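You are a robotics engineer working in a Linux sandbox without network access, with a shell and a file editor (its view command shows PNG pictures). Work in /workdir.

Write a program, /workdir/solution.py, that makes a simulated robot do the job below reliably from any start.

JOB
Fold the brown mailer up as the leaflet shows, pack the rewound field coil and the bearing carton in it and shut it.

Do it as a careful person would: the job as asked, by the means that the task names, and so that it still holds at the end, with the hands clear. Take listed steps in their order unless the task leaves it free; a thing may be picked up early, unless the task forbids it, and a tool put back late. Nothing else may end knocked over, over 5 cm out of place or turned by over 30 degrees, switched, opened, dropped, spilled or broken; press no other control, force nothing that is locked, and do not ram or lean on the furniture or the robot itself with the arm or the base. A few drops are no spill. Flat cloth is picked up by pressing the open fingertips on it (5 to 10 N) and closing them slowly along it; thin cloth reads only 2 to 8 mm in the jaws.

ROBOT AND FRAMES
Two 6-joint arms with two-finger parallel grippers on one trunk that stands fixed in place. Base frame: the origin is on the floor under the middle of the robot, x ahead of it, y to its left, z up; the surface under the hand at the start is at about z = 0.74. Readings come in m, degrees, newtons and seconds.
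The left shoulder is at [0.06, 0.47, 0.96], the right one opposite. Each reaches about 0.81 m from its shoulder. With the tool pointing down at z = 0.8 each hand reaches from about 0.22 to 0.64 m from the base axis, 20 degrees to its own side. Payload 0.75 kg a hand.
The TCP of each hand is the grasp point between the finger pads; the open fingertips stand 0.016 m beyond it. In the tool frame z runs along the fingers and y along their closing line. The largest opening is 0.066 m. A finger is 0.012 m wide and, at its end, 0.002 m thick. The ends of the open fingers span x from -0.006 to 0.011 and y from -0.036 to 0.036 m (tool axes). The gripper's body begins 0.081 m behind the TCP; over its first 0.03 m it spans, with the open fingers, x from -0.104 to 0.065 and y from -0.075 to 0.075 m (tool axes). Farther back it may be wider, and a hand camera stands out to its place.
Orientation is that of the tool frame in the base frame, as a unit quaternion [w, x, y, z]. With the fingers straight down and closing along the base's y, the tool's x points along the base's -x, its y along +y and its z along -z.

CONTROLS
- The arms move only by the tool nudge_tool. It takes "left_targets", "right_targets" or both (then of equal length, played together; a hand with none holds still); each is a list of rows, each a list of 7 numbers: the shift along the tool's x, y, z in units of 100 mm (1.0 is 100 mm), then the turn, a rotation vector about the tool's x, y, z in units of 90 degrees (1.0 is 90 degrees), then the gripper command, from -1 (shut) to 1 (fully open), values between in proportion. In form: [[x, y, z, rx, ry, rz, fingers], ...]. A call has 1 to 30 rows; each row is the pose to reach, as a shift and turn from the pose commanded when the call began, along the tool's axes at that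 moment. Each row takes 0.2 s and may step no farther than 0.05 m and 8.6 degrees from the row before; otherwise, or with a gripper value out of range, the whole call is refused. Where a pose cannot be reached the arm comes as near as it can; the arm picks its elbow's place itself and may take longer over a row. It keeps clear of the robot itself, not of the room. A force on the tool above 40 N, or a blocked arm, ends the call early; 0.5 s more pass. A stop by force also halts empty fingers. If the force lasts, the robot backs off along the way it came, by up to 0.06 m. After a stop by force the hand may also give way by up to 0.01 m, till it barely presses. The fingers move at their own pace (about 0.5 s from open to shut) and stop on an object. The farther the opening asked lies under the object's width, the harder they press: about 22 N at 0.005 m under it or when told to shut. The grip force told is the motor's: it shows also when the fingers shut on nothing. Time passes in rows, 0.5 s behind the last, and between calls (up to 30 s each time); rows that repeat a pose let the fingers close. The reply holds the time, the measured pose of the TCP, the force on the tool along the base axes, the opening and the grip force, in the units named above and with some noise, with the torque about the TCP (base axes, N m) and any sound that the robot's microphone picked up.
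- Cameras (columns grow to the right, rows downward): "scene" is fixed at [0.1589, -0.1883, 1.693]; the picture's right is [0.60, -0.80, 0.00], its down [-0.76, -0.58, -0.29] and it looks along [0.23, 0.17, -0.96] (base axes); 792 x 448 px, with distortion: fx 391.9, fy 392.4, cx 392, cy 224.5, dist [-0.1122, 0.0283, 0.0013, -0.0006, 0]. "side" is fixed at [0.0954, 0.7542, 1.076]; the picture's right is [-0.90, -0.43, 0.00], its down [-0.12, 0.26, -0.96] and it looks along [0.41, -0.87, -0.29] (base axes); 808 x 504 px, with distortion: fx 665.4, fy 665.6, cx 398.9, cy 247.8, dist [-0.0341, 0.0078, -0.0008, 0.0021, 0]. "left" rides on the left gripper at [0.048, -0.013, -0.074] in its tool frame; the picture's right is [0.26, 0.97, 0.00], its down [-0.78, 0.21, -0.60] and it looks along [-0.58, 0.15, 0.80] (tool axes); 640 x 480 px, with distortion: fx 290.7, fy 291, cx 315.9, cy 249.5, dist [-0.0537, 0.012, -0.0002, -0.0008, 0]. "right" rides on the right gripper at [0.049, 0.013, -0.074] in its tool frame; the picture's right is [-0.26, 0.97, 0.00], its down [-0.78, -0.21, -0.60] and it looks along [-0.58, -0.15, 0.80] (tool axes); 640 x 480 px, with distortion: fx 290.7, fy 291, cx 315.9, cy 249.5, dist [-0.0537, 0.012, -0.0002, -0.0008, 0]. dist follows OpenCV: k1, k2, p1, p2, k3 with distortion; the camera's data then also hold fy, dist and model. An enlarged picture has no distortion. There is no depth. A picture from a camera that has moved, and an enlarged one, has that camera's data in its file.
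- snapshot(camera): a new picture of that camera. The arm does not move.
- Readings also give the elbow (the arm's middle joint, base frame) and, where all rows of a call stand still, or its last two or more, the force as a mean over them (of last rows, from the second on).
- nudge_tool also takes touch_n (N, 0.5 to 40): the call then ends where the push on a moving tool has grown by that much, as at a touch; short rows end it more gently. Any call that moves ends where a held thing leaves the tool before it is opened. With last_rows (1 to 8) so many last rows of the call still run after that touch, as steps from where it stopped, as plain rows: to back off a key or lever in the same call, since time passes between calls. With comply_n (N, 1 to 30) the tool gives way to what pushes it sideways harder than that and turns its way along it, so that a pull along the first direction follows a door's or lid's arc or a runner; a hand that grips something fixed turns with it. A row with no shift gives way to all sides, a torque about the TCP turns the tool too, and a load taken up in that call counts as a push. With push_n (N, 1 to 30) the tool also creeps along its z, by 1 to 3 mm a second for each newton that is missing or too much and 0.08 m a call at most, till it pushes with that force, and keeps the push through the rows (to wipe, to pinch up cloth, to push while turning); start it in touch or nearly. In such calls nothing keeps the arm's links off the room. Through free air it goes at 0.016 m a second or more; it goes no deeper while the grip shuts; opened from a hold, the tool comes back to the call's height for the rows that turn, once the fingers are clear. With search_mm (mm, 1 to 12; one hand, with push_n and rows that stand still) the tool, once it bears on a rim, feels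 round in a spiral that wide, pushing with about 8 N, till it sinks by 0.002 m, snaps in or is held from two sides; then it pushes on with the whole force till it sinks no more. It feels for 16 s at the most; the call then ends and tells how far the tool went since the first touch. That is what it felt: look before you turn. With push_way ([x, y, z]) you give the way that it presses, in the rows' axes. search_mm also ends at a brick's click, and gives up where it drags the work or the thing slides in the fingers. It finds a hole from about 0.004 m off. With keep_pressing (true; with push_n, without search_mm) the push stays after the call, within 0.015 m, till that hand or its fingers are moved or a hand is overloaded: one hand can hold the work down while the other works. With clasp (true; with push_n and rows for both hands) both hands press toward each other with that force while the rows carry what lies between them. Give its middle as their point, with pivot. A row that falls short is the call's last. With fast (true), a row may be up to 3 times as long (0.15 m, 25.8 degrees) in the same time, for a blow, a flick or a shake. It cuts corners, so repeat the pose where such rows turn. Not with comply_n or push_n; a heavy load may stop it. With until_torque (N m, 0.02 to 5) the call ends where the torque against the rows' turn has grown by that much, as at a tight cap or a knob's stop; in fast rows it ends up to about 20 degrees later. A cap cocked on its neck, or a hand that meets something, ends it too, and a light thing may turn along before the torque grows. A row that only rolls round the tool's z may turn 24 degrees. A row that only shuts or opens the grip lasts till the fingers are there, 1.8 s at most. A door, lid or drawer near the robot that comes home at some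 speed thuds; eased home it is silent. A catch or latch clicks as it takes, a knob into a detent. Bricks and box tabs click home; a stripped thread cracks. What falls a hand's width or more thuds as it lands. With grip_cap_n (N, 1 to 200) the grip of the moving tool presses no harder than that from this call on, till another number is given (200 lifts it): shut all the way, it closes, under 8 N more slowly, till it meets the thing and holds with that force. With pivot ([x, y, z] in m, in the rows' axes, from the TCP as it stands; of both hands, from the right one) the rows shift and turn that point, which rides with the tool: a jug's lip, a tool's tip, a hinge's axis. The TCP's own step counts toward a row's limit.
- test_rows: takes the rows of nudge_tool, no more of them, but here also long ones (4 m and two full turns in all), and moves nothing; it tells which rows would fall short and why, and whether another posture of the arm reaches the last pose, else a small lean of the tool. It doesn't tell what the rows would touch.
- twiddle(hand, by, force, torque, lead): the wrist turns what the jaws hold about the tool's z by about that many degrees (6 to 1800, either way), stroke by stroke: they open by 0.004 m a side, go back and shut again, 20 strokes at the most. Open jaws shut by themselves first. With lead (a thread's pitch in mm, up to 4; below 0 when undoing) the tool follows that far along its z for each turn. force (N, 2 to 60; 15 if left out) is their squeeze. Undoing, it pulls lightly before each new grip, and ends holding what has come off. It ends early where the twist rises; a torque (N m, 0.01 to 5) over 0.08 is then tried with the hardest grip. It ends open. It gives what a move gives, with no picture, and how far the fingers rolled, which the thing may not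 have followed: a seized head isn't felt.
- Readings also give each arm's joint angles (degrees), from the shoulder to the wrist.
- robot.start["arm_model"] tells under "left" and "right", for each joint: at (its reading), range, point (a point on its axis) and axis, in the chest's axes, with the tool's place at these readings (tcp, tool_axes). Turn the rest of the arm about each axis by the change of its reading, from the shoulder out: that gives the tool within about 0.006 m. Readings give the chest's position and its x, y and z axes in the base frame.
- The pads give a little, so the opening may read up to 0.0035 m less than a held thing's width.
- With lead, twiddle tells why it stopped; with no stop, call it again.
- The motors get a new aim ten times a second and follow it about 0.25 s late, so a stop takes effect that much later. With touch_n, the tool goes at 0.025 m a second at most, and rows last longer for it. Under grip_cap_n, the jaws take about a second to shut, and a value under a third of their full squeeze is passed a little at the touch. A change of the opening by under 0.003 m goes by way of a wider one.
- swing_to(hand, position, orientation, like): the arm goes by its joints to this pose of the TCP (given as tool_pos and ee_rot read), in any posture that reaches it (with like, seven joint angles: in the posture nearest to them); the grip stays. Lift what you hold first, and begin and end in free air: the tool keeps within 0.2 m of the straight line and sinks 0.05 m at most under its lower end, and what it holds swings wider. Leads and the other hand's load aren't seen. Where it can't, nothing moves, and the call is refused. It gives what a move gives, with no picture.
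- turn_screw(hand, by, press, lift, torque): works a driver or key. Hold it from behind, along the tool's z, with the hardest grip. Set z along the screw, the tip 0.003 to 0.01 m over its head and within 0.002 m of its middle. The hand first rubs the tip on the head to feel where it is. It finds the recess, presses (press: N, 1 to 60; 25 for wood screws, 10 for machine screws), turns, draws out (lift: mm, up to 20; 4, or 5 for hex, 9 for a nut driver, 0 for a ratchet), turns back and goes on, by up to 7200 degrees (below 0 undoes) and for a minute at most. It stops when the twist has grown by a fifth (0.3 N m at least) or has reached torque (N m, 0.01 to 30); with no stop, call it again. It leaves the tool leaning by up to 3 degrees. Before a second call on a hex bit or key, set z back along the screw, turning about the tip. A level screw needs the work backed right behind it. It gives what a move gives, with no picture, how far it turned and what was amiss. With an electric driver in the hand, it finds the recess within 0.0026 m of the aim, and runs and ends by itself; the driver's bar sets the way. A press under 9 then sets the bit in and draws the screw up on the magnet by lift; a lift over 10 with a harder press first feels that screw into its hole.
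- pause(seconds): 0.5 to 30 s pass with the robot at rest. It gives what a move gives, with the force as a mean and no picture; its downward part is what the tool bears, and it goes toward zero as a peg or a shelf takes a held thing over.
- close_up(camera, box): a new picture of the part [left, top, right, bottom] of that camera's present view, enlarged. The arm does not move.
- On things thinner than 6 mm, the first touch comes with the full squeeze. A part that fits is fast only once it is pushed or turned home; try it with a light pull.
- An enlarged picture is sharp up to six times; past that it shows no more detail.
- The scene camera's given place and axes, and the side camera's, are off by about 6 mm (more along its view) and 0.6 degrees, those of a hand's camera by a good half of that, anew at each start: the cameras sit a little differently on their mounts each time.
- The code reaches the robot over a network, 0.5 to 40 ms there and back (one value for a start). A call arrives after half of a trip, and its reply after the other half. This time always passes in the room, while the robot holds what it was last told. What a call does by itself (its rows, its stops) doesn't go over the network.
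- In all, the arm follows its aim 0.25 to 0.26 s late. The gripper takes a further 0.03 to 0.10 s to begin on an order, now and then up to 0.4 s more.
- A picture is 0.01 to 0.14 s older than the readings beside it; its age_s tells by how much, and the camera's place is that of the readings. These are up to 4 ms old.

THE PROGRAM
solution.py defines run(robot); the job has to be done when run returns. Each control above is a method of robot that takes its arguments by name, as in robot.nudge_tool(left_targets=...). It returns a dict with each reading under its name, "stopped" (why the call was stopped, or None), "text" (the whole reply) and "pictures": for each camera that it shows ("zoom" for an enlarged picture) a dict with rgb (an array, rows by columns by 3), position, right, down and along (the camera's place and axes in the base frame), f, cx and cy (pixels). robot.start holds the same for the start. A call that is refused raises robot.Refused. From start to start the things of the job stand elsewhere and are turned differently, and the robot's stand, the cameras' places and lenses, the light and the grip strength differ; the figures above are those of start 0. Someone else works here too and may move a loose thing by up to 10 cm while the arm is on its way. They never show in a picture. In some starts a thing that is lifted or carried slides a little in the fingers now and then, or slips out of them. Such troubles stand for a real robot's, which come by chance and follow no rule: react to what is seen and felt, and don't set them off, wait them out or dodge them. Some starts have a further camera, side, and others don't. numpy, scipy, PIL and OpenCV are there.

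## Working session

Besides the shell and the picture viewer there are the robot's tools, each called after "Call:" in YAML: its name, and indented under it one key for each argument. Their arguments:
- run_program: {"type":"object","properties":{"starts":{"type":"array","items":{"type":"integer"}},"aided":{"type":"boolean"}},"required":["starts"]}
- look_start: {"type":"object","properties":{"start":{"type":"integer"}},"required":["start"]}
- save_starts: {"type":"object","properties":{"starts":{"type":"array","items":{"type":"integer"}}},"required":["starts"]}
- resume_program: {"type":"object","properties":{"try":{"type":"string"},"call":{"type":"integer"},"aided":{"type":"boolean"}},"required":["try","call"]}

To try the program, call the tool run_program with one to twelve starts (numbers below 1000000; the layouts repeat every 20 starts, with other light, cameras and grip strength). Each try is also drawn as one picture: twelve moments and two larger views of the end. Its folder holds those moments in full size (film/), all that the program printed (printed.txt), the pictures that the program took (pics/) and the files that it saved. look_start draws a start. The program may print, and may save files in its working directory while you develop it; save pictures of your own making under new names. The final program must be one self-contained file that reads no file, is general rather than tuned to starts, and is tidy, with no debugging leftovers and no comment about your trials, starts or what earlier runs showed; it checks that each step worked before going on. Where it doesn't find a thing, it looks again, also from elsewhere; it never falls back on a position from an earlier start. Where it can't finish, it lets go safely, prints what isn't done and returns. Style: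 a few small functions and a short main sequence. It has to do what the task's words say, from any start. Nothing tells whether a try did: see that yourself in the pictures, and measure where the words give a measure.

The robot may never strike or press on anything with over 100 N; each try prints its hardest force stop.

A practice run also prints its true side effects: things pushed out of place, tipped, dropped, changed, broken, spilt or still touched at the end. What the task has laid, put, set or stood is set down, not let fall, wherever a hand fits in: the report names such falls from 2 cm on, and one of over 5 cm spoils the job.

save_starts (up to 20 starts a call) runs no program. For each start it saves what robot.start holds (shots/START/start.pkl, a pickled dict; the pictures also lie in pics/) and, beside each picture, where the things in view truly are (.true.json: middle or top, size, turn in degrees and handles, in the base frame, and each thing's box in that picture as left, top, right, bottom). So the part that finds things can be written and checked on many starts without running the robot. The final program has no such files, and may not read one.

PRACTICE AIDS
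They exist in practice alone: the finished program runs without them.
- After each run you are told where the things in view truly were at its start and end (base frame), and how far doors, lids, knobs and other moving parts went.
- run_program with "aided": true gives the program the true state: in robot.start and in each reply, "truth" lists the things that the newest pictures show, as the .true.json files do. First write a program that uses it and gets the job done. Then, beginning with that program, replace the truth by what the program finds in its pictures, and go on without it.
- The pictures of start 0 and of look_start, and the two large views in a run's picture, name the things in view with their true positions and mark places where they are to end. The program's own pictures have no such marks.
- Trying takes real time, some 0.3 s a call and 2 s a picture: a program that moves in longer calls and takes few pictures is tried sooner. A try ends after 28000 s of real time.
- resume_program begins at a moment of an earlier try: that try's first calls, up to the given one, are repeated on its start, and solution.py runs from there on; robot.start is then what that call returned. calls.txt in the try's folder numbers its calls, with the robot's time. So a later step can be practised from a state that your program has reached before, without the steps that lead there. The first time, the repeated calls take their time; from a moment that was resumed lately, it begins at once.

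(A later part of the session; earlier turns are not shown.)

```bash
cd /workdir && cat src/d_ops.py src/y_dev.py src/z_steps.py mk.py
```

```text
# ---------------------------------------------------------------- moves

FRICTION = .5


def home(arm):
    """Beside the mailer, with the hand's camera looking at it."""
    return Pose(np.array([350, 20 + 250 * arm.side, 900.]), about(Z, 90 * arm.side) @ np.diag([1, -1, -1]), OPEN)


def retire(rig, *arms):
    rig.swing({arm: home(arm) for arm in arms})


def back_off(rig, arm, *shifts, grip=None):
    """Stop pressing and go through shifts given for the left side."""
    p, R, g, _ = arm.aim()
    rig.move(arm, *[Pose(p + np.multiply(shift, [1, arm.side, 1]), R, g if grip is None else grip)
                    for shift in ((0, 0, 0), *shifts)], grip_cap_n=200)


def moment(length, angle, rest=0):
    """The moment (N mm) with which a crease resists at an angle."""
    return .0185 * length * max(min(angle - rest, 7.4 + .43 * angle), 0)


def hold(rig, box, arm, place, roll, lean, pitch=0, force=(0, 0, -14), above=90, grip=0):
    """Press the card on the table with the closed fingertips."""
    def at(height, force=(0, 0, 0)):
        return box.pose(arm, (*place, CARD + 5 * sin(lean) + height), roll, lean, pitch, grip, force=force)
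    rig.swing({arm: at(above)})
    rig.move(arm, at(7), free=True)
    rig.move(arm, at(2), at(0, (0, 0, -6)), rest=True)
    rig.press(arm, at(0, force).load)


def drag(rig, box, origin, heading):
    """Slide the blank over the table under the fingertips of both hands."""
    arms, start, turned = (rig.left, rig.right), box.origin, box.heading

    def at(arm, height, press=0):
        return box.pose(arm, (20, 130, CARD + 1 + height), 90, 15, force=-press * Z)
    rig.swing({arm: at(arm, 60) for arm in arms})
    rig.play({arm: arm.line([at(arm, 8)], 30) for arm in arms}, free=True)
    rig.play({arm: arm.line([at(arm, 0, 7)], 4) for arm in arms}, rest=True)
    poses = {arm: [] for arm in arms}
    for t in np.linspace(0, 1, 2 + int(np.linalg.norm(origin - start) / 10 + abs(heading - turned) / 3))[1:]:
        box.origin, box.heading = start + (origin - start) * t, turned + (heading - turned) * t
        for arm in arms:
            poses[arm].append(at(arm, 0, 7))
    for _ in range(4):
        behind = {arm: (at(arm, 0).place - arm.actual().place) * [1, 1, 0] for arm in arms}
        if max(map(np.linalg.norm, behind.values())) < 3:
            break
        pull = {arm: FRICTION * 7 * way / max(np.linalg.norm(way), 3) + (0 if len(poses[arm]) > 1 else way / 4) for arm, way in behind.items()}
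        rig.play({arm: arm.line([p._replace(load=p.load + np.r_[pull[arm], 0, 0, 0]) for p in poses[arm]], 30) for arm in arms})
        poses = {arm: [at(arm, 0, 7)] for arm in arms}
    rig.play({arm: arm.line([at(arm, 0), at(arm, 3), at(arm, 60)], 30) for arm in arms})
    retire(rig, *arms)


def start_front(rig, box):
    """Tip up the flat front wall: one finger stands on its crease, the other bears on its notch.

    The outer finger closes while it hovers just over the table, and is then seated on the table
    to get hold of the whole edge.
    """
    arm = rig.left

    def at(tilt, press=0, height=0, grip=0):
        pose = box.pose(arm, (-48, 0, CARD + height), 90, 0, -tilt, grip or arm.opening, 1, -press * Z)
        couple = moment(180, tilt + 3) if tilt > 0 else -press * 30
        return pose._replace(grip=grip, load=pose.load + np.r_[0, 0, 0, about(Z, box.heading) @ Y * couple * (press > 0)])
    rig.swing({arm: at(-2.1, 0, 50, OPEN)})
    rig.reach(arm, at(-2.1, 0, 25, OPEN), at(-2.1, 0, 6, OPEN), step=12, within=1.4)
    rig.move(arm, at(-2.1, 10, 3, OPEN), at(-2.1, 10, 0, OPEN), rest=True)
    rig.jaws(arm, 0, grip_cap_n=4)
    rig.move(arm, at(-3.6, 20), rest=True)
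    rig.move(arm, at(3, 20), grip_cap_n=12)
    if arm.opening > 45:
        rig.move(arm, *[at(tilt, 15) for tilt in np.linspace(9, 38, 6)])
    if arm.opening > 42:
        loose = at(38, 0, 1, min(arm.opening + 7, OPEN))
        rig.move(arm, loose, loose, grip_cap_n=200)
    back_off(rig, arm, (0, 0, 8), (15, 0, 80))
    retire(rig, arm)


def fold_front(rig, box):
    """Push the front wall up and far over, so that it springs back to upright."""
    left, right, start = rig.left, rig.right, box.folds["front"]
    depth = min(63 * sin(start) - 3.5, 10)

    def at(angle, spring=0, away=(0, 0, 0)):
        along, out = np.array([-cos(angle), 0, sin(angle)]), np.array([-sin(angle), 0, -cos(angle)])
        tip = np.array([-56.5, 30, 1.5]) + 63 * along + 1.5 * out - depth * (Z if angle < 90 else along)
        slope = np.interp(angle, [10, 45, 90, 150], [25, 15, -20, -65])
        force = np.array([cos(slope), 0, sin(slope)]) * spring / np.interp(angle, [90, 100], [63, 63 - depth]) / sin(angle + slope)
        return box.pose(left, tip + away, 90, np.interp(angle, [30, 100], [10, 22]), 3, OPEN, -1, force)
    hold(rig, box, right, (32, 10), 270, 30, force=(-1, 0, -14))
    rig.swing({left: at(start, 0, (-7, 20, 60))})
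    rig.reach(left, at(start, 0, (-7, 0, 15)), at(start, 0, (-7, 0, 0)), step=15, within=1.5)
    for part in np.array_split(np.linspace(start, 147, 28), 7):
        rig.move(left, *[at(a, moment(180, a + 3, start)) for a in part])
    rig.wait(12)
    rig.move(left, *[at(a, moment(180, a, 88)) for a in np.linspace(140, 80, 8)], at(80, 0, (-6, 20, 40)))
    back_off(rig, right, (0, 30, 90))
    retire(rig, left, right)


def pinch_front(rig, box, arm, v, roll, lean):
    """Take the front wall by its top; returns the hand's pose."""
    place, _ = box.spot(arm, (-106, v, 1.5), {"front": 90})
    above, there = (box.pose(arm, place + height * Z, roll, lean, grip=50) for height in (55, 0))
    rig.swing({arm: above})
    rig.reach(arm, there, within=2.5)
    rig.jaws(arm, 0)
    if arm.opening < 1.5:
        raise Trouble("the fingers missed the front wall")
    return there._replace(grip=0)


def let_go(rig, arm):
    back_off(rig, arm)
    rig.jaws(arm, 40)
    back_off(rig, arm, (0, 0, 50))


def behind_lid(box, arm, angle, radius, lean, skew, grip, spring=0, away=(0, 0, 0)):
    """The hand lies across the lid's edge, with one fingertip on its outer face."""
    along, out = np.array([cos(angle), 0, sin(angle)]), np.array([sin(angle), 0, -cos(angle)])
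    return box.pose(arm, [56.5, 70, 0] + radius * along + away, 180, lean, angle + 3, grip, 1, -out * spring / radius, skew)


def start_back(rig, box):
    """Get a finger under the lid, and push the back wall upright."""
    left, right = rig.left, rig.right

    def at(angle, rest=None, away=(0, 0, 0)):
        lean, skew, grip = (np.interp(angle, [5, 25, 45, 65], row) for row in ([60, 78, 88, 92], [0, 5, 10, 10], [OPEN, OPEN, 46, 46]))
        return behind_lid(box, right, angle, 90, lean, skew, grip, 0 if rest is None else moment(180, angle, rest), away)
    rig.swing({right: at(5, away=(0, 100, 80))}, [right])
    rig.move(right, at(5, away=(0, 80, 20)), free=True)
    held = pinch_front(rig, box, left, -50, 90, 12)
    rig.move(left, *[box.tipped(held, (51, 224, 0), (-232, 164, 0), a) for a in (6, 13)])
    rig.move(right, at(5, away=(0, 45, 8)), at(5), step=20)
    rig.move(left, *[box.tipped(held, (51, 224, 0), (-232, 164, 0), a) for a in (6, 2)])
    let_go(rig, left)
    hold(rig, box, left, (-18, -30), 0, 15, 12, above=95)
    rig.move(right, *[at(a, 0) for a in np.linspace(10, 104, 20)])
    rig.wait(5)
    rig.move(right, *[at(a, 55) for a in np.linspace(96, 50, 7)], at(50, away=(0, 100, 10)))
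    back_off(rig, left, (0, 10, 20), (-10, 110, 100))
    retire(rig, left, right)


def fold_back(rig, box):
    """Push the back wall far over, holding the mailer by its left side, clear of the lid's way."""
    left, right, start = rig.left, rig.right, box.folds["back"]

    def at(angle, rest=None, away=(0, 0, 0)):
        lean, skew = np.interp(angle, [55, 90, 148], [98, 104, 130]), np.interp(angle, [90, 135], [20, 0])
        return behind_lid(box, right, angle, np.interp(angle, [65, 130], [86, 68]), lean, skew, 46, 0 if rest is None else moment(180, angle, rest), away)
    hold(rig, box, left, (0, 180), 270, 20, grip=OPEN)
    rig.swing({right: at(start - 12, away=(0, 110, 50))}, [right])
    rig.move(right, at(start - 12, away=(0, 80, 10)), at(start - 10), free=True)
    for part in np.array_split(np.linspace(start, 148, 20), 4):
        rig.move(right, *[at(a, start) for a in part])
    rig.wait(12)
    rig.move(right, *[at(a, 88) for a in np.linspace(144, 78, 10)], at(78, away=(0, 100, 15)))
    back_off(rig, left, (0, 0, 90))
    retire(rig, left, right)


def fold_ears(rig, box, arm, holder):
    """Sweep one side's ears far inward, so that they spring back in line with the floor's edge."""
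    hold(rig, box, holder, (-15, 25), 0, 15, 12, above=95)
    for wall, way in ("back", 1), ("front", -1):
        start = box.fold(arm, wall + " ear")

        def at(angle, rest=None, away=(0, 0, 0), height=40):
            place, inward = box.spot(arm, (way * (56.5 + height), 131, -3), {wall: 88, wall + " ear": angle})
            force, swung = 0 if rest is None else moment(50, angle, rest) / 41, way * np.interp(angle, [0, 120], [0, 1])
            return box.pose(arm, place + away, 90 + 10 * swung, 45 + 5 * (abs(swung) + swung), force=force * inward, yaw=22 * swung)
        if start < 78:
            rig.swing({arm: at(start - 25, away=(0, 45, 80))}, [arm])
            rig.move(arm, at(start - 25, away=(0, 40, 30)), at(start - 25, away=(0, 20, 5)), at(start - 20), free=True)
            for part in np.array_split(np.linspace(start, 148, 20), 3):
                rig.move(arm, *[at(a, start, height=min(40, 52 - a / 6)) for a in part])
            rig.wait(10)
            rig.move(arm, *[at(a, 88, height=17 + a / 15) for a in np.linspace(140, 72, 7)], at(72, away=(0, 55, 25)))
    back_off(rig, holder, (0, 10, 20), (-10, 110, 100))
    retire(rig, arm, holder)


def square_back(rig, box):
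    """Push the back wall upright again, till its ears stand on the floor."""
    left, right, start = rig.left, rig.right, box.folds["back"]

    def at(angle, spring=0, away=(0, 0, 0)):
        return behind_lid(box, right, angle, 90, 88, 10, 46, spring, away)
    hold(rig, box, left, (-18, -30), 0, 15, 12, above=95)
    rig.swing({right: at(start - 10, away=(0, 110, 50))}, [right])
    rig.move(right, at(start - 10, away=(0, 80, 10)), at(start - 10), free=True)
    rig.move(right, at(85, 40), at(100, 80))
    rig.wait(3)
    rig.move(right, at(78), at(78, away=(0, 100, 15)))
    back_off(rig, left, (0, 10, 20), (-10, 110, 100))
    retire(rig, left, right)


def on_inner_wall(box, arm, outer, bend, off=0):
    """A spot on the inner wall's outer face, and the force that holds the creases there."""
    place, inward = box.spot(arm, (-12, 208, -off), {"outer": outer, "top": bend, "inner": bend})
    return place, inward * moment(108, bend) / 47


def bear_down(rig, arm, held):
    rig.move(arm, held, rest=True)
    rig.press(arm, np.r_[-12 * Z, 0, 0, 0])


def start_side(rig, box, arm, holder):
    """Tip the mailer, get a finger under one side, and curl that side up."""
    def at(outer, push=1, away=(0, 0, 0)):
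        place, force = on_inner_wall(box, arm, outer, np.interp(outer, [0, 45, 75, 90], [0, 12, 30, 42]))
        place = place + np.interp(outer, [24, 40], [1, 0]) * np.array([0, -4, -8]) + away
        return box.pose(arm, place, 0, np.interp(outer, [30, 80], [55, 42]), 3, np.interp(outer, [45, 85], [OPEN, 45]), -1, push * force)
    held = pinch_front(rig, box, holder, 50, 270, 25)
    rig.swing({arm: at(24, 0, (0, 75, 50))}, [arm])
    rig.move(arm, at(24, 0, (0, 75, 5)), free=True)
    tilted = box.tipped(held, (51, -224 * arm.side, 0), (arm.side, .6, 0), 12.5)
    rig.move(holder, tilted)
    rig.move(arm, at(24, 0), step=20)
    bear_down(rig, holder, held)
    for part in np.array_split(np.linspace(26, 96, 18), 3):
        rig.move(arm, *[at(a) for a in part])
    rig.move(arm, *[at(a, 0) for a in np.linspace(84, 42, 7)], at(42, 0, (0, 45, 20)), at(42, 0, (0, 60, 70)))


def fold_side(rig, box, arm, holder):
    """Roll the inner wall over the ears, and squeeze it against the outer wall till its tabs are home.

    The inner finger starts by the crease and slides toward the edge, which draws the outer wall
    upright; the outer finger then backs that wall."""
    def at(v, z, lean, grip, force=(0, 0)):
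        return box.pose(arm, (-12, v, z), 0, lean, 8, grip, 1, (0, *force))

    def rolling(angle):
        radius = np.interp(angle, [0, 70], [24, 46])
        v, z = 85.5 - radius * cos(angle), 67 - radius * sin(angle)
        grip = 95 - v + np.interp(angle, [0, 15, 70, 90], [4, 2, 1, -2])
        return at(v, z, np.interp(angle, [0, 45], [8, 0]), grip, (0, -2 * cos(angle)))
    rig.swing({arm: at(185, 135, 10, OPEN)})
    rig.move(arm, at(180, 68, 10, OPEN), free=True)
    rig.move(arm, at(140, 72, 10, OPEN, (-1, 0)), at(110, 80, 10, OPEN, (-1.5, 0)), at(75, 81, 10, OPEN, (-2, -1)),
             at(66, 74, 9, 50, (-2, -2)), step=12)
    for part in np.array_split(np.linspace(5, 78, 10), 3):
        rig.move(arm, *map(rolling, part))
    def astride(lean, grip, v=90, z=12, force=0):
        return box.pose(arm, (-12, v, z), 0, lean, 8, grip, force=(0, 0, force))
    rig.move(arm, astride(-5, 28, 83))
    rig.move(arm, astride(-3, 20, 85), astride(0, 10, 88), astride(4, 0), astride(6, 0))
    rig.jaws(arm, 0)
    rig.move(arm, astride(0, 0))
    rig.move(arm, astride(-5, 0))
    rig.move(arm, astride(-9, 0))
    rig.move(arm, astride(0, 0))
    back_off(rig, arm, grip=30)
    rig.jaws(arm, 30)
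    back_off(rig, arm, (0, 0, 80))
    rig.move(arm, at(88, 76, 0, 0), free=True)
    rig.move(arm, at(88, 67, 0, 0, (0, -5)))
    rig.move(arm, at(88, 66, 0, 0, (0, -12)))
    rig.move(arm, at(88, 65, 0, 0, (0, -18)))
    back_off(rig, arm, (0, 0, 40))
    let_go(rig, holder)
    retire(rig, arm, holder)


import pickle, base64, zlib, traceback
LONG={'front':'front wall','back':'back wall','lid':'lid','tuck':'tuck flap','wing':'lid wing','outer':'outer wall','top':'wall top','inner':'inner wall'}
def longname(n):
    if n=='floor': return 'brown mailer'
    w=n.split(' ',1); return 'brown mailer '+(LONG[n] if len(w)==1 else w[0]+' '+LONG.get(w[1],w[1]))
SHORT={n:''.join(w[0] for w in n.split()) if ' ' in n else n[0].upper() for n in PANELS}
class Spy:
    def __init__(s,robot,n=0): s.r=robot; s.n=n; s.start=robot.start; s.Refused=robot.Refused; s.truth={}; s.now={}; s.log=[]; s.note(robot.start); s.rig=None; s.box=None
    def note(s,r):
        s.t=r['t']
        if r.get('truth'): s.now={t['name']:t for t in r['truth']}; s.truth.update(s.now)
    def __getattr__(s,k):
        def call(**kw):
            r=getattr(s.r,k)(**kw); s.n+=1; s.note(r) if 't' in r else None
            s.log.append((s.n,k,kw,{a:b for a,b in r.items() if a!='pictures'}))
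            for a in r.get('text','').split('\n'):
                if any(w in a for w in('sound','hear','click','thud','microph')): print('SOUND',s.n,a)
            if r.get('stopped') or any('reach' in a for a in r): print('STOP',s.n,r.get('stopped'),[a for a in r if 'reach' in a])
            if VERBOSE and k in('nudge_tool','pause'):
                out=''
                for arm in (s.rig.left,s.rig.right):
                    if arm.name+'_targets' in kw:
                        arm.read(r); p,R=arm.actual()[:2]; M=about(Z,s.box.heading); tip=M.T@(p+R@TIP-s.box.origin); e=M.T@(p-arm.aim()[0])
                        out+=f" {arm.name[0].upper()}{len(kw[arm.name+'_targets'])} tip({tip[0]:.0f},{tip[1]:.0f},{tip[2]:.1f}) e({e[0]:.1f},{e[1]:.1f},{e[2]:.1f}) op{arm.opening:.1f}"
                st=s.state()
                print(f"{s.n} t{s.t:.0f}{out} | {st if st!=getattr(s,'_',None) else ''}" if False else f"{s.n} t{s.t:.0f}{out} | {s.diff()}")
            return r
        return call
    def items(s):
        d={SHORT[n]:round(s.now[longname(n)]['now']) for n in PANELS if n!='floor' and longname(n) in s.now}
        m=s.now.get('brown mailer')
        if m: d['at']=f"({m['centre'][0]*1000:.0f},{m['centre'][1]*1000:.0f},{m['centre'][2]*1000-741:.0f},h{(m['yaw']+270)%360-180:.0f},t{m['tilt']:.0f})"
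        return d
    def state(s): return ' '.join(f'{k}={v}' for k,v in s.items().items() if v!=0)
    def diff(s):
        d=s.items(); old=s.__dict__.setdefault('old',{}); out=' '.join(f'{k}={v}' for k,v in d.items() if old.get(k,0)!=v); old.update(d); return out
def true_look(rig,box,picture=True):
    spy=rig.robot; seen=dict(spy.now)
    if picture and not hasattr(type(spy.r),'shot'):
        for c in ('right','scene'): spy.snapshot(camera=c); seen.update(spy.now)
    spy.now=seen
    for n in PANELS:
        if n!='floor' and longname(n) in seen: box.folds[n]=float(seen[longname(n)]['now'])
    m=spy.truth['brown mailer']; free=[n for n in ('front','back','left outer','right outer') if longname(n) not in seen]
    x0=np.r_[np.array(m['centre'][:2])*1000,(m['yaw']+270)%360-180,[box.folds[n] for n in free]]
    mid={n:np.r_[(np.min(P[3],0)+np.max(P[3],0))/2,1.5] for n,P in PANELS.items()}
    def res(x):
        box.origin,box.heading=np.r_[x[:2],740],x[2]; box.folds.update(zip(free,x[3:])); F=box.frames()
        return np.concatenate([(F[n][0]@mid[n]+F[n][1]-1000*np.array(seen[longname(n)]['centre']))*(1 if n.split()[-1] in('floor','front','back','outer','top','inner') else .4) for n in PANELS if longname(n) in seen]+[(x-x0)*([.3,.3,1]+[.01]*len(free))])
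    res(least_squares(res,x0,loss='soft_l1').x)
    for n in free: box.folds[n]=(box.folds[n]+180)%360-180
    if free and VERBOSE and not hasattr(type(spy.r),'shot'): print('inferred',{n:round(box.folds[n]) for n in free})
def dump(rig,box,name):
    state=dict(n=rig.robot.n,box=box.__dict__,left=rig.left.__dict__,right=rig.right.__dict__,truth=rig.robot.truth,now=rig.robot.now,rig={k:v for k,v in rig.__dict__.items() if k not in('robot','reply','left','right')})
    return pickle.dumps(state)
def revive(robot,blob):
    spy=Spy(robot); rig=Rig(spy); box=Mailer((0,0,740),0); spy.rig,spy.box=rig,box
    if blob:
        st=pickle.loads(blob); spy.n=st['n']; spy.truth=st['truth']; spy.now=st['now']; box.__dict__.update(st['box']); rig.left.__dict__.update(st['left']); rig.right.__dict__.update(st['right']); rig.__dict__.update(st['rig'])
    return rig,box
VERBOSE=1

SIDE={}
def zoom(rig,box,cam,P,r):
    if hasattr(type(rig.robot.r),'shot'): return
    if cam not in SIDE: SIDE[cam]=rig.robot.snapshot(camera=cam)['pictures'][cam]
    c=SIDE[cam]; X=box.origin+about(Z,box.heading)@np.array(P,float)-1000*np.array(c['position']); z=X@c['along']; x=X@c['right']/z*c['f']+c['cx']; y=X@c['down']/z*c['f']+c['cy']; k=r*c['f']/z
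    H,W=c['rgb'].shape[:2]; rig.robot.close_up(camera=cam,box=[int(max(0,x-k*W/H)),int(max(0,y-k)),int(min(W,x+k*W/H)),int(min(H,y+k))])
def warm(rig,box):
    if not hasattr(type(rig.robot.r),'shot'): rig.left.offset=rad([-1.6,0.51,-0.66,3.6,-0.21,1.78]); rig.right.offset=rad([-0.11,-0.13,0.37,0.46,-0.49,-2.74])
    if box.folds['back']==0 and hasattr(type(rig.robot.r),'shot'): rig.swing({rig.left:rig.left.aim()._replace(place=np.array([300,270,1040.]))})
    retire(rig,rig.left,rig.right)
    for d in ([60,-60,-50],[-30,-30,30],[0,0,0]): rig.swing({a:home(a)._replace(place=home(a).place+np.multiply(d,[1,a.side,1])) for a in (rig.left,rig.right)})
look=true_look
def s_drag(rig,box): look(rig,box); drag(rig,box,np.array([337,45,740.]),0)
def step(f,*a): return lambda rig,box:(look(rig,box),f(rig,box,*a))
def until(f,done,*a,n=4):
    def go(rig,box):
        for _ in range(n):
            look(rig,box)
            if done(box): return
            f(rig,box,*a)
        raise Trouble('not done')
    return go
STEPS=[('warm',warm),('drag',s_drag),('drag2',s_drag),('front',until(start_front,lambda b:b.folds['front']>6)),('front2',until(fold_front,lambda b:b.folds['front']>70,n=2)),('back',until(start_back,lambda b:b.folds['back']>40,n=2)),('back2',until(fold_back,lambda b:b.folds['back']>84,n=3))]

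def sided(f,side): return lambda rig,box:(look(rig,box),f(rig,box,*(rig.left,rig.right)[::side]))
STEPS+=[('earsL',sided(fold_ears,1)),('earsR',sided(fold_ears,-1)),('square',step(square_back)),('curlL',sided(start_side,1)),('sideL',sided(fold_side,1)),('curlR',sided(start_side,-1)),('sideR',sided(fold_side,-1))]
"""python3 mk.py first last [try]: dev build; with try, embed that try's checkpoint before `first`"""
import sys,glob,pickle,base64,zlib,os
src=''.join(open(f).read() for f in sorted(glob.glob('/workdir/src/*.py')) if 'x_main' not in f)
G={}; exec(src,G); names=[n for n,_ in G['STEPS']]; a,b=names.index(sys.argv[1]),names.index(sys.argv[2]); blob=None
if len(sys.argv)>3:
    d=glob.glob(f'/workdir/runs/{sys.argv[3]}*')[0]; blob=open(f'{d}/ck_{(sys.argv+[names[a-1]])[4]}.pkl','rb').read(); print('resume',os.path.basename(d),'call',pickle.loads(blob)['n'])
src+=f'''
BLOB={base64.b64encode(zlib.compress(blob)) if blob else None!r}
def run(robot):
    rig,box=revive(robot,BLOB and zlib.decompress(base64.b64decode(BLOB))); rig.robot.diff()
    try:
        for n,f in STEPS[{a}:{b+1}]:
            f(rig,box); print('==',n,rig.robot.n,rig.robot.state()); open(f'ck_{{n}}.pkl','wb').write(dump(rig,box,n))
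    except Exception: print(traceback.format_exc(limit=-3))
    pickle.dump(rig.robot.log,open('log.pkl','wb'))
    print('\\n'*PAD)
PAD=0
'''
open('/workdir/solution.py','w').write(src)
```

```bash
cd /workdir && cat rep.py sim.py && cat vis0.py
```

```text
"""Offline stand-in for the robot, from my own measurements; for checking paths only."""
import mujoco,numpy as np,cv2,sys,pickle,copy
from scipy.spatial.transform import Rotation as Rot
from scipy.spatial import ConvexHull
G={}; exec(open('/workdir/src/a_arm.py').read()+open('/workdir/src/b_box.py').read(),G)
PANELS,forward,inverse=G['PANELS'],G['forward'],G['inverse']
f=lambda a:' '.join(f'{x:.5f}' for x in np.ravel(a))
LONG={'floor':'brown mailer','front':'front wall','back':'back wall','lid':'lid','tuck':'tuck flap','wing':'lid wing','outer':'outer wall','top':'wall top','inner':'inner wall'}
def longname(n):
    if n=='floor': return 'brown mailer'
    w=n.split(' ',1); return 'brown mailer '+(LONG[n] if len(w)==1 else w[0]+' '+LONG.get(w[1],w[1]))
def xml(P):
    A=[]
    def mesh(n,v): A.append(f'<mesh name="{n}" vertex="{f(np.array(v)/1000)}"/>')
    def box(n,lo,hi,x=''): lo,hi=np.array(lo)/1e3,np.array(hi)/1e3; return f'<geom name="{n}" type="box" pos="{f((lo+hi)/2)}" size="{f(abs(hi-lo)/2)}" {x}/>'
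    def panel(n):
        par,pt,ax,o=PANELS[n]; o=np.array(o,float); x=f'class="card" conaffinity="9"'; x1='class="card"'
        if n=='floor':
            g=box(n,[-56.5,-84.4,0],[56.5,84.4,3],x)
            for s in (1,-1):
                g+=box(f'floor{s}',[-56.5,s*89,0],[56.5,s*93.3,3],x1)
                for a,b in ((-56.5,-41.7),(-17.8,17.8),(41.7,56.5)): g+=box(f'floor{s}{a}',[a,s*84.4,0],[b,s*89,3],x1)
            j='<joint type="free" name="floor" armature="1e-4"/>'
        else:
            c=np.r_[pt,1.5]; mesh(n,[(*p,z) for p in o for z in (0,3)]); g=f'<geom name="{n}" type="mesh" mesh="{n}" {x}/>'
            L=np.ptp(o[abs((o-pt)@np.array([abs(ax[1]),abs(ax[0])]))<1e-6]@abs(ax[:2]))/1000; k=P['k']*L
            j=f'<joint name="{n}" pos="{f(c/1000)}" axis="{f(ax)}" stiffness="{k}" damping="{k*0.02}" armature="4e-5" frictionloss="{k*0.014}" solreffriction=".004 1" solimpfriction=".99 .999 .001" range="{P["lim"]} 176" solreflimit=".004 1" solimplimit=".97 .995 .001"/>'
            if n=='front': g=box(n,[-109.5,-90,0],[-56.5,90,3],x)+box('front l',[-119.5,9,0],[-109.5,90,3],x)+box('front r',[-119.5,-90,0],[-109.5,-9,3],x)
            if 'inner' in n:
                s=np.sign(pt[1])
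                for a in (1,-1): g+=box(f'{n} tab{a}',[a*19,s*224.2,0],[a*39,s*226.5,3],x1)
        return f'<body name="{n}">{j}{g}'+''.join(panel(c) for c in PANELS if PANELS[c][0]==n)+'</body>'
    def arm(n,s):
        K=G['STIFFNESS']/1000; db=np.radians([.13,.7,.45,.22,.2,.15]); h=199.8+15.3; out=''
        J=lambda i,ax:f'<joint name="{n}{i}" axis="{ax}" damping="{K[i]*0.09}" armature="{K[i]*0.002}" frictionloss="{K[i]*db[i]}"/><inertial pos="0 0 0.05" mass="0.3" diaginertia=".001 .001 .001"/>'
        g=box(n+'-rail',[-19,-76,h-111],[21,76,h-84],'class="hand"')+box(n+'-cube',[40,-13*s-13,h-100],[65,-13*s+13,h-74],'class="hand"')+box(n+'-motor',[-30,-15,h-150],[20,15,h-111],'class="hand"')+box(n+'-d405',[-104,-22,h-155],[-30,22,h-110],'class="hand"')+box(n+'-wrist',[-30,-30,-25],[30,30,h-150],'class="hand"')
        for k in (1,-1):
            mesh(f'{n}f{k}',[(x,k*y,h-z) for z,xs,ys in ((0,(-2.5,7.5),(0,1.6)),(58,(-23,25),(4,26)),(84,(-16,18),(5,25))) for x in xs for y in ys])
            g+=f'<body gravcomp="1"><joint name="{n}g{k}" type="slide" axis="0 {k} 0" range="0 0.033" damping="60" armature="0.3"/><inertial pos="0 0 0.15" mass="0.05" diaginertia="1e-4 1e-4 1e-4"/><geom name="{n}-finger{k}" type="mesh" mesh="{n}f{k}" class="hand" condim="4" friction="{P["mu"]} 0.003" contype="{2 if s>0 else 4}" conaffinity="{5 if s>0 else 3}"/></body>'
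        g=g.replace('class="hand"/>',f'class="hand" contype="{2 if s>0 else 4}" conaffinity="{5 if s>0 else 3}"/>'); B='<body gravcomp="1"'
        fore=f'<geom name="{n}-forearm" type="capsule" fromto="0 0 0 0 0 .26" size=".03" class="hand" contype="{2 if s>0 else 4}" conaffinity="{5 if s>0 else 3}"/>'
        return f'{B} pos=".06 {.47*s} .96">{J(0,"0 0 1")}{B}>{J(1,"0 1 0")}{B} pos=".05955 0 .3">{J(2,"0 1 0")}{fore}{B} pos="0 0 .3">{J(3,"0 0 1")}{B}>{J(4,"0 1 0")}{B}>{J(5,"0 0 1")}{g}'+'</body>'*6
    W=panel('floor')+arm('left',1)+arm('right',-1)+box('table',[P['edge'],-450,700],[900,700,740],'contype="8" conaffinity="6"')+box('slab',[-200,-600,835],[160,600,875])
    W+=f'<geom name="leaflet" type="box" pos="{P["leaf"]/1000+0.065} 0 0.86" size=".002 .2 .135" euler="0 28 0"/>'
    for n,sz,m,p in (('rewound field coil',(31,23,8.5),.12,P['coil']),('bearing carton',(25,25,8.5),.07,P['carton'])):
        W+=f'<body name="{n}" pos="{p[0]/1000} {p[1]/1000} .7486" euler="0 0 {p[2]}"><freejoint/><geom name="{n}" type="box" size="{f(np.array(sz)/1000)}" mass="{m}" conaffinity="9" rgba=".2 .3 .8 1"/></body>'
    act=''.join(f'<position name="{n}{i}" joint="{n}{i}" kp="{G["STIFFNESS"][i]/1000}"/>' for n in('left','right') for i in range(6))+''.join(f'<position joint="{n}g1" kp="17000" forcerange="-44 44"/>' for n in('left','right'))
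    eq=''.join(f'<joint joint1="{n}g1" joint2="{n}g-1" solref=".004 1" solimp=".99 .999 .001"/>' for n in('left','right'))
    return f'''<mujoco><option timestep="0.002" cone="elliptic" impratio="10" integrator="implicitfast" noslip_iterations="{P['noslip']}"><flag multiccd="enable"/></option>
<default><geom friction="{P['mc']}" solref=".004 1" solimp=".97 .995 .001" rgba=".7 .7 .6 1"/><default class="card"><geom density="{P['rho']}" rgba=".8 .6 .4 1"/></default><default class="hand"><geom mass="0" rgba=".3 .3 .3 1"/></default></default>
<asset>{"".join(A)}</asset><worldbody>{W}</worldbody><actuator>{act}</actuator><equality>{eq}</equality>
<contact>{"".join(f'<exclude body1="{s} outer" body2="{s} inner"/>' for s in("left","right"))}</contact></mujoco>'''
class Robot:
    class Refused(Exception): pass
    def __init__(s,**kw):
        P=s.P=dict(dict(k=1.0,band=.09,lim=-90,rho=165,mu=1.1,mc=0.5,noslip=4,x=335,y=30,a=0,edge=170,leaf=660,coil=(470,-260,20),carton=(350,-290,40)),**kw)
        s.m=m=mujoco.MjModel.from_xml_string(xml(P)); s.d=d=mujoco.MjData(m)
        d.qpos[:7]=[P['x']/1000,P['y']/1000,.7401,np.cos(np.radians(P['a']/2)),0,0,np.sin(np.radians(P['a']/2))]
        s.cmd={}; s.jq={}
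        for i,(n,sd,p) in enumerate((('left',1,[337,104,1040]),('right',-1,[368,-263,975]))):
            s.cmd[n]=(np.array(p,float),np.diag([-1.,1,-1])); q=inverse(sd,*s.cmd[n],np.eye(6)[4]*999); s.jq[n]=[m.joint(f'{n}{k}').qposadr[0] for k in range(6)]
            d.qpos[s.jq[n]]=q; d.ctrl[6*i:6*i+6]=q; d.ctrl[12+i]=.033
            for k in (1,-1): d.joint(f'{n}g{k}').qpos=.033
        s.aim=d.ctrl.copy(); s.hq=[m.joint(n).qposadr[0] for n in PANELS if n!='floor']; s.rest=np.zeros(len(s.hq)); s.seen={}; s.shots=[]; s.q4=180; s.film=None
        for n,v in P.get('set',{}).items():
            for i,k in enumerate([k for k in PANELS if k!='floor']):
                if k.endswith(n): d.joint(k).qpos=s.rest[i]=np.radians(v)
        s.spring()
        s.step(.1); s.start=s.reply()
    def spring(s):
        m=s.m; j=[m.joint(n).id for n in PANELS if n!='floor']; band=s.P['band']*np.maximum(s.rest,0)
        m.qpos_spring[s.hq]=s.rest-band; m.dof_frictionloss[m.jnt_dofadr[j]]=m.jnt_stiffness[j]*(band+.014)
    def step(s,T,to=None):
        m,d=s.m,s.d; a0=s.aim.copy(); n=int(round(T/.02))
        for k in range(n):
            if to is not None: s.aim=a0+(to-a0)*(k+1)/n; s.aim[12:]=to[12:]
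            d.ctrl[:12]+=(s.aim[:12]-d.ctrl[:12])*.2; d.ctrl[12:]+=np.clip(s.aim[12:]-d.ctrl[12:],-.0014,.0014)
            mujoco.mj_step(m,d,10); th=d.qpos[s.hq]; y=np.radians(13); r=s.rest
            r=np.maximum(r,.57*(th-y)); t=.668*(th-y); r=np.where(t>r,r+(t-r)*.02/8,r)
            el=y+.75*abs(r); r=np.where(r-th>np.where(th<r*.5,y,y+.3*abs(r)),r-.02*np.maximum(r-th-y,0),r)
            s.rest=r; s.spring()
            for c in range(d.ncon if k%3==2 else 0):
                g=[m.geom(i).name for i in d.contact[c].geom]
                if any('-' in x and x[:2] in('le','ri') and 'tab' not in x[-6:] for x in g) or 'leaflet' in g:
                    F=np.zeros(6); mujoco.mj_contactForce(m,d,c,F); key=' / '.join(sorted(x if x[:5]!='floor' else 'floor' for x in g)); s.seen[key]=max(s.seen.get(key,0),F[0])
        s.q4=min(s.q4,*abs(np.degrees(d.ctrl[[4,10]])))
    def reply(s):
        d=s.d; r=dict(stopped=None,t=round(d.time,1),pictures={})
        for n,sd in (('left',1),('right',-1)):
            q=d.qpos[s.jq[n]]; p,R=forward(sd,q)
            r.update({n+'_tool_pos':p/1000,n+'_ee_rot':np.roll(Rot.from_matrix(R).as_quat(),1),n+'_joint angles':np.insert(np.degrees(q)*[-sd,1,1,-sd,1,-sd],2,0),n+'_opening':2*d.joint(n+'g1').qpos[0],n+'_contact_force':[0,0,0],n+'_grip_force':0})
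        T=[]
        for n,(par,pt,ax,o) in PANELS.items():
            b=d.body(n); R=b.xmat.reshape(3,3); o=np.array(o); T.append(dict(name=longname(n),centre=b.xpos+R@np.r_[(o.min(0)+o.max(0))/2,1.5]/1000,yaw=np.degrees(np.arctan2(R[1,0],R[0,0]))-90,tilt=np.degrees(np.arccos(min(1,R[2,2]))),now=0 if n=='floor' else np.degrees(d.joint(n).qpos[0])))
        for n in ('rewound field coil','bearing carton'):
            b=d.body(n); T.append(dict(name=n,centre=b.xpos.copy(),yaw=np.degrees(np.arctan2(b.xmat[3],b.xmat[0]))))
        r['truth']=T; return r
    def nudge_tool(s,left_targets=None,right_targets=None,grip_cap_n=None,**kw):
        base=dict(s.cmd); rows=dict(left=left_targets,right=right_targets)
        for k in range(len(left_targets or right_targets)):
            to=s.aim.copy()
            for i,(n,sd) in enumerate((('left',1),('right',-1))):
                if not rows[n]: continue
                r=np.array(rows[n][k]); p,R=base[n]; new=(p+R@r[:3]*100,R@Rot.from_rotvec(r[3:6]*np.pi/2).as_matrix()); e=G['gap'](new,s.cmd[n])
                if np.linalg.norm(e[:3])>50 or np.linalg.norm(e[3:])>np.radians(8.6): raise s.Refused('step')
                s.cmd[n]=new; to[6*i:6*i+6]=inverse(sd,*new,s.aim[6*i:6*i+6]); to[12+i]=(r[6]+1)*.0165-(.0012 if r[6]<-.99 else 0)
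                if grip_cap_n: s.m.actuator_forcerange[12+i]=[-2*min(22,grip_cap_n),44]
            s.step(.2,to)
            if s.film is not None and k%s.film==0: s.shot()
        s.step(.5); return s.reply()
    def pause(s,seconds): s.step(seconds); return s.reply()
    def snapshot(s,camera): return dict(s.reply(),pictures={camera:None})
    def save(s): return pickle.dumps((s.d,s.cmd,s.aim,s.rest,s.m.actuator_forcerange.copy()))
    def load(s,b): s.d,s.cmd,s.aim,s.rest,s.m.actuator_forcerange[:]=pickle.loads(b); s.spring(); s.start=s.reply()
    def shot(s,tag='',views=((200,25),),size=420,span=.42):
        m,d=s.m,s.d; ims=[]; c=d.body('floor').xpos+[0,0,.08]
        for az,el in getattr(s,'views',views):
            V=(G['about'](G['Z'],az)@G['about'](G['Y'],-el))[:,[1,2,0]]; im=np.full((size,size,3),235,'u1'); zb=np.full((size,size),-9.)
                if m.geom(g).name in('table','slab','leaflet') or m.geom_type[g]==3: continue
                v=m.mesh_vert[m.mesh_vertadr[m.geom_dataid[g]]:][:m.mesh_vertnum[m.geom_dataid[g]]] if m.geom_type[g]==7 else np.array([(a,b,e) for a in(-1,1) for b in(-1,1) for e in(-1,1)])*m.geom_size[g]
                v=(v@d.geom_xmat[g].reshape(3,3).T+d.geom_xpos[g]-c)@V*size/getattr(s,'span',span)*[1,-1,1]+[size/2,size/2,0]; H=ConvexHull(v)
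                for t,e in zip(H.simplices,H.equations):
                    if e[2]<.02: continue
                    I=np.round(v[t,:2]).astype('i4'); lo=np.clip(I.min(0),0,size-1); hi=np.clip(I.max(0),0,size-1); k=np.zeros((hi-lo+1)[::-1],'u1'); cv2.fillConvexPoly(k,I-lo,1); y,x=np.nonzero(k); y=y+lo[1]; x=x+lo[0]; z=np.clip(-(e[0]*x+e[1]*y+e[3])/e[2],v[t,2].min(),v[t,2].max())/1000; ok=z>zb[y,x]
                    zb[y[ok],x[ok]]=z[ok]; im[y[ok],x[ok]]=m.geom_rgba[g,2::-1]*255*(.62+.38*(e[:3]@[.45,-.75,.48]))
            cv2.putText(im,f'{d.time:.1f} {tag}',(4,14),0,.45,(0,0,160),1); ims.append(im)
        s.shots+=ims
"""python3 sim.py first last [k=v ...]: run steps in the replica"""
import sys,glob,pickle,os,numpy as np,cv2,traceback,rep
from mont import mont
src=''.join(open(f).read() for f in sorted(glob.glob('/workdir/src/*.py')) if 'x_main' not in f); open('/tmp/dev.py','w').write(src)
G={}; exec(compile(src,'/tmp/dev.py','exec'),G)
opt=dict((a.split('=')[0],eval(a.split('=')[1])) for a in sys.argv[3:]); film=opt.pop('film',None); views=opt.pop('views',((215,25),)); span=opt.pop('span',.42); tag=opt.pop('tag','a'); G['VERBOSE']=opt.pop('v',1); rng=opt.pop('rng',None); frm=opt.pop('frm',tag); G['OPT']=opt.pop('o',{})
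r=rep.Robot(**opt); r.film=film; r.views=views; r.span=span
names=[n for n,_ in G['STEPS']]; a,b=names.index(sys.argv[1]),names.index(sys.argv[2]); blob=None
fresh=opt.get('set') is not None
if a and not fresh: w,blob=pickle.load(open(f'/workdir/tmp/ck_{frm}_{names[a-1]}.pkl','rb')); r.load(w)
rig,box=G['revive'](r,blob); rig.robot.diff()
if a and fresh: G['warm'](rig,box); r.shots=[]
try:
    for n,f in G['STEPS'][a:b+1]:
        t=r.d.time; r.seen={}; r.q4=180; f(rig,box)
        print(f'== {n} {r.d.time-t:.0f}s q4>{r.q4:.0f}',rig.robot.state(),'\n   ','; '.join(f"{k.replace('left','L').replace('right','R').replace('finger','f')} {v:.1f}" for k,v in r.seen.items() if v>.02)); r.shot(n)
        pickle.dump((r.save(),G['dump'](rig,box,n)),open(f'/workdir/tmp/ck_{tag}_{n}.pkl','wb'))
except Exception: traceback.print_exc(limit=-4); print(r.seen); r.shot('fail')
S=r.shots if rng is None else r.shots[slice(*rng)]
if len(S)>12: S=[S[int(i)] for i in np.linspace(0,len(S)-1,12)]
mont(S,'/workdir/tmp/a.png',min(len(S),4),330)
import numpy as np, cv2
from scipy.spatial.transform import Rotation as Rot
from scipy.ndimage import map_coordinates
HALF=[(286.5,0),(286.5,57),(284.9,65),(280.4,71.5),(274,76),(266,77.5),(229,77.5),(229,82.7),(222.5,82.7),(203.5,136),(169,136),(153,125),(138,112),(128.5,99.5),(124.5,90),(123,82.7),(119.6,82.7),(119.6,90.5),(118,90.5),(116,116.7),(101,142),(63.5,142),(59.6,139),(59.6,92),(58,96),(58,157),(54,157),(54,163),(51,224.2),(40,224.2),(39,226.5),(19,226.5),(18,224.2),(0,224.2)]
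FRONT=[(-u,v) for u,v in HALF[17:-1]][::-1]+[(-119.6,11),(-114,9.6),(-110,5.6),(-108.6,0)]
def outline():
    h=HALF+FRONT; P=np.array(h+[(u,-v) for u,v in h[::-1][1:-1]],float)
    L=[P]
    for a in (1,-1):
        for b in (1,-1):
            s=np.array([(17.8,84.4),(17.8,89),(41.7,89),(41.7,84.4)])*[a,b]
            L.append(s if a*b>0 else s[::-1])
    pts=[];nor=[]
    for P in L:
        for a,b in zip(P,np.roll(P,-1,0)):
            d=np.linalg.norm(b-a)
            if d<6: continue
            n=max(1,int((d-3)/4)); t=(b-a)/d
            for k in range(n): pts.append(a+t*(1.5+(d-3)*(k+.5)/n)); nor.append([t[1],-t[0]])
    return np.c_[pts,np.full(len(pts),3.)]/1000,np.c_[nor,np.zeros(len(pts))]
def project(c,X):
    x=X[...,0]/X[...,2]; y=X[...,1]/X[...,2]
    if 'dist' in c:
        k1,k2,p1,p2,k3=c['dist']; r=np.minimum(x*x+y*y,3); f=1+k1*r+k2*r*r+k3*r**3
        x,y=x*f+2*p1*x*y+p2*(r+2*x*x),y*f+p1*(r+2*y*y)+2*p2*x*y
    return np.stack([x*c['f']+c['cx'],y*c.get('fy',c['f'])+c['cy']],-1)
def cam(c): 
    R=np.stack([c['right'],c['down'],c['along']],1); u,_,v=np.linalg.svd(R); return np.array(c['position']),u@v
def feat(c):
    im=c['rgb'].astype('f4'); s=im.sum(2)
    dark=cv2.dilate(cv2.morphologyEx((s<0.45*np.percentile(s,80)).astype('u1'),cv2.MORPH_OPEN,np.ones((5,5))),np.ones((7,7)))
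    f=(im[...,0]-im[...,1])/(cv2.GaussianBlur(cv2.dilate(s,np.ones((5,5))),(0,0),3)+20)
    return cv2.GaussianBlur(f,(0,0),0.7),dark
def fit(c,R,t,draw=None):
    """R,t: blank in camera frame"""
    f,dark=feat(c); P,N=outline(); H,W=f.shape
    R0,t0=R.copy(),t.copy()
    for rng,wid in ((30,6),(30,6),(20,4),(12,3),(8,2),(5,1),(3,1),(3,1),(2.5,1)):
        X=P@R.T+t; ok=X[:,2]>0.03; x=project(c,X); tn=project(c,(P+np.cross([0,0,1],N)*1e-3)@R.T+t)-x
        n=np.stack([tn[:,1],-tn[:,0]],1); n/=np.linalg.norm(n,axis=1)[:,None]; n*=np.sign(((project(c,(P+N*1e-3)@R.T+t)-x)*n).sum(1))[:,None]
        ok&=(x[:,0]>3)&(x[:,0]<W-4)&(x[:,1]>3)&(x[:,1]<H-4)
        d=np.arange(-rng,rng+.1,.5); S=x[:,None]+n[:,None]*d[None,:,None]
        smp=lambda im,S,o=1: map_coordinates(im,[S[...,1],S[...,0]],order=o,mode='nearest')
        g=cv2.GaussianBlur(f,(0,0),wid/2) if wid>1 else f
        G=smp(g,S-n[:,None]*wid)-smp(g,S+n[:,None]*wid); D=(smp(dark,S+n[:,None]*wid,0)>0)|(smp(dark,S,0)>0); G[D]=0
        k=np.argmax(G*np.exp(-0.5*(d/rng)**2),1); i=np.arange(len(k)); m=G[i,k]; ok&=(m>0.012)&(k>0)&(k<len(d)-1)
        k=np.clip(k,1,len(d)-2); a,b=G[i,k-1],G[i,k+1]; ok&=(a>0)&(b>0)&(smp(dark,x,0)==0); off=d[k]+.5*np.clip(.5*(a-b)/(a+b-2*m-1e-9),-1,1)
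        tg=x+n*off[:,None]
        for it in range(6):
            X=P[ok]@R.T+t; x0=project(c,X); e=((tg[ok]-x0)*n[ok]).sum(1)
            J=np.stack([((project(c,X+dd*1e-5)-x0)*n[ok]).sum(1)/1e-5 for dd in [np.cross(v,X) for v in np.eye(3)]+list(np.eye(3))],1)
            w=1/(1+(e/(rng/6))**2)**2; pr=np.diag([1/0.07**2]*3+[1/0.008**2]*3)*(rng/3)**2
            cur=np.r_[Rot.from_matrix(R@R0.T).as_rotvec(),t-R@R0.T@t0]
            A=J.T@(J*w[:,None]); s=np.linalg.solve(A+pr,J.T@(w*e)-pr@cur); dR=Rot.from_rotvec(s[:3]).as_matrix(); R=dR@R; t=dR@t+s[3:]
    if draw:
        im=cv2.resize(c['rgb'][...,::-1],None,fx=2,fy=2)
        for p,o in zip(project(c,P@R.T+t),ok):
            if abs(p).max()<1e4: cv2.circle(im,(int(p[0]*2+1),int(p[1]*2+1)),2,(0,255,0) if o else (0,0,255),-1)
        cv2.imwrite(draw,im)
    return R,t,(np.abs(e)<1).sum(),np.median(np.abs(e)),np.linalg.inv(A+pr)*0.25,(P[ok],N[ok],e,X[:,2])
```

```bash
cd /workdir && ls runs/036_start0 runs/036_start0/film runs/036_start0/pics | head -60; ls start0/pics; cat shots/0/pics/*scene.true.json 2>/dev/null | head -150 || ls shots/0
```

```text
runs/036_start0:
calls.txt
ck_sideR.pkl
film
film.png
log.pkl
pics
printed.txt
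solution.py

runs/036_start0/film:
00_365s.png
01_385s.png
02_385s.png
03_406s.png
04_406s.png
05_428s.png
06_428s.png
07_433s.png
08_433s.png
09_456s.png
10_456s.png
11_469s.png

runs/036_start0/pics:
261_right.json
261_right.png
262_scene.json
262_scene.png
000_left.json
000_left.png
000_right.json
000_right.png
000_scene.json
000_scene.png
000_side.json
000_side.png
{"time_s": 0.0, "things": [{"name": "brown mailer", "centre": [0.349, 0.038, 0.741], "size": [0.186, 0.113, 0.003], "yaw": -70.0, "tilt": 0, "foot_top_z": [0.74, 0.743], "box": [326, 193, 409, 255]}, {"name": "rewound field coil", "centre": [0.471, -0.202, 0.748], "size": [0.062, 0.046, 0.017], "yaw": -18.0, "tilt": 0, "foot_top_z": [0.74, 0.757], "box": [460, 229, 487, 247]}, {"name": "brown mailer inside", "top": [0.353, 0.039, 0.743], "size": [0.142, 0.086], "yaw": -70.0}, {"name": "bearing carton", "centre": [0.356, -0.248, 0.748], "size": [0.05, 0.05, 0.017], "yaw": -115.0, "tilt": 0, "foot_top_z": [0.74, 0.757], "box": [448, 276, 477, 304]}, {"name": "brown mailer right inner wall", "centre": [0.417, -0.144, 0.741], "handles": [[0.425, -0.166, 0.741]], "moves": "turns", "axis": [-0.94, -0.35, 0.0], "pivot": [0.406, -0.115, 0.741], "now": 0.0, "shut_open": [90.0, 0.0], "box": [424, 222, 458, 268]}, {"name": "brown mailer right wall top", "centre": [0.405, -0.112, 0.741], "moves": "turns", "axis": [-0.94, -0.35, 0.0], "pivot": [0.403, -0.109, 0.741], "now": 0.0, "shut_open": [90.0, 0.0], "box": [421, 222, 435, 262]}, {"name": "brown mailer right front ear", "centre": [0.308, -0.1, 0.741], "handles": [[0.318, -0.117, 0.741]], "moves": "turns", "axis": [-0.94, -0.35, 0.0], "pivot": [0.297, -0.077, 0.741], "now": -0.0, "shut_open": [90.0, 0.0], "box": [388, 256, 415, 281]}, {"name": "brown mailer right outer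 wall", "centre": [0.393, -0.08, 0.741], "moves": "turns", "axis": [-0.94, -0.35, 0.0], "pivot": [0.382, -0.05, 0.741], "now": -0.0, "shut_open": [90.0, 0.0], "box": [397, 213, 434, 263]}, {"name": "brown mailer left outer wall", "centre": [0.306, 0.155, 0.741], "moves": "turns", "axis": [0.94, 0.35, 0.0], "pivot": [0.317, 0.125, 0.741], "now": -0.0, "shut_open": [90.0, 0.0], "box": [302, 186, 341, 234]}, {"name": "brown mailer left back ear", "centre": [0.391, 0.176, 0.741], "handles": [[0.38, 0.192, 0.741]], "moves": "turns", "axis": [0.94, 0.35, 0.0], "pivot": [0.401, 0.153, 0.741], "now": 0.0, "shut_open": [90.0, 0.0], "box": [324, 172, 347, 192]}, {"name": "brown mailer left wall top", "centre": [0.294, 0.188, 0.741], "moves": "turns", "axis": [0.94, 0.35, 0.0], "pivot": [0.295, 0.184, 0.741], "now": 0.0, "shut_open": [90.0, 0.0], "box": [301, 187, 317, 225]}, {"name": "brown mailer back wall", "centre": [0.432, 0.068, 0.741], "moves": "turns", "axis": [0.35, -0.94, 0.0], "pivot": [0.402, 0.057, 0.741], "now": -0.0, "shut_open": [90.0, 0.0], "box": [342, 172, 415, 213]}, {"name": "brown mailer left front ear", "centre": [0.228, 0.115, 0.741], "handles": [[0.225, 0.135, 0.741]], "moves": "turns", "axis": [0.94, 0.35, 0.0], "pivot": [0.235, 0.091, 0.741], "now": -0.0, "shut_open": [90.0, 0.0], "box": [302, 230, 327, 257]}, {"name": "brown mailer front wall", "centre": [0.267, 0.007, 0.741], "moves": "turns", "axis": [-0.35, 0.94, 0.0], "pivot": [0.296, 0.018, 0.741], "now": 0.0, "shut_open": [90.0, 0.0], "box": [318, 234, 396, 279]}, {"name": "brown mailer left inner wall", "centre": [0.282, 0.22, 0.741], "handles": [[0.274, 0.242, 0.741]], "moves": "turns", "axis": [0.94, 0.35, 0.0], "pivot": [0.293, 0.191, 0.741], "now": 0.0, "shut_open": [90.0, 0.0], "box": [279, 182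, 315, 225]}, {"name": "brown mailer right back ear", "centre": [0.47, -0.04, 0.741], "handles": [[0.474, -0.06, 0.741]], "moves": "turns", "axis": [-0.94, -0.35, 0.0], "pivot": [0.464, -0.016, 0.741], "now": 0.0, "shut_open": [90.0, 0.0], "box": [409, 191, 432, 217]}]}
```

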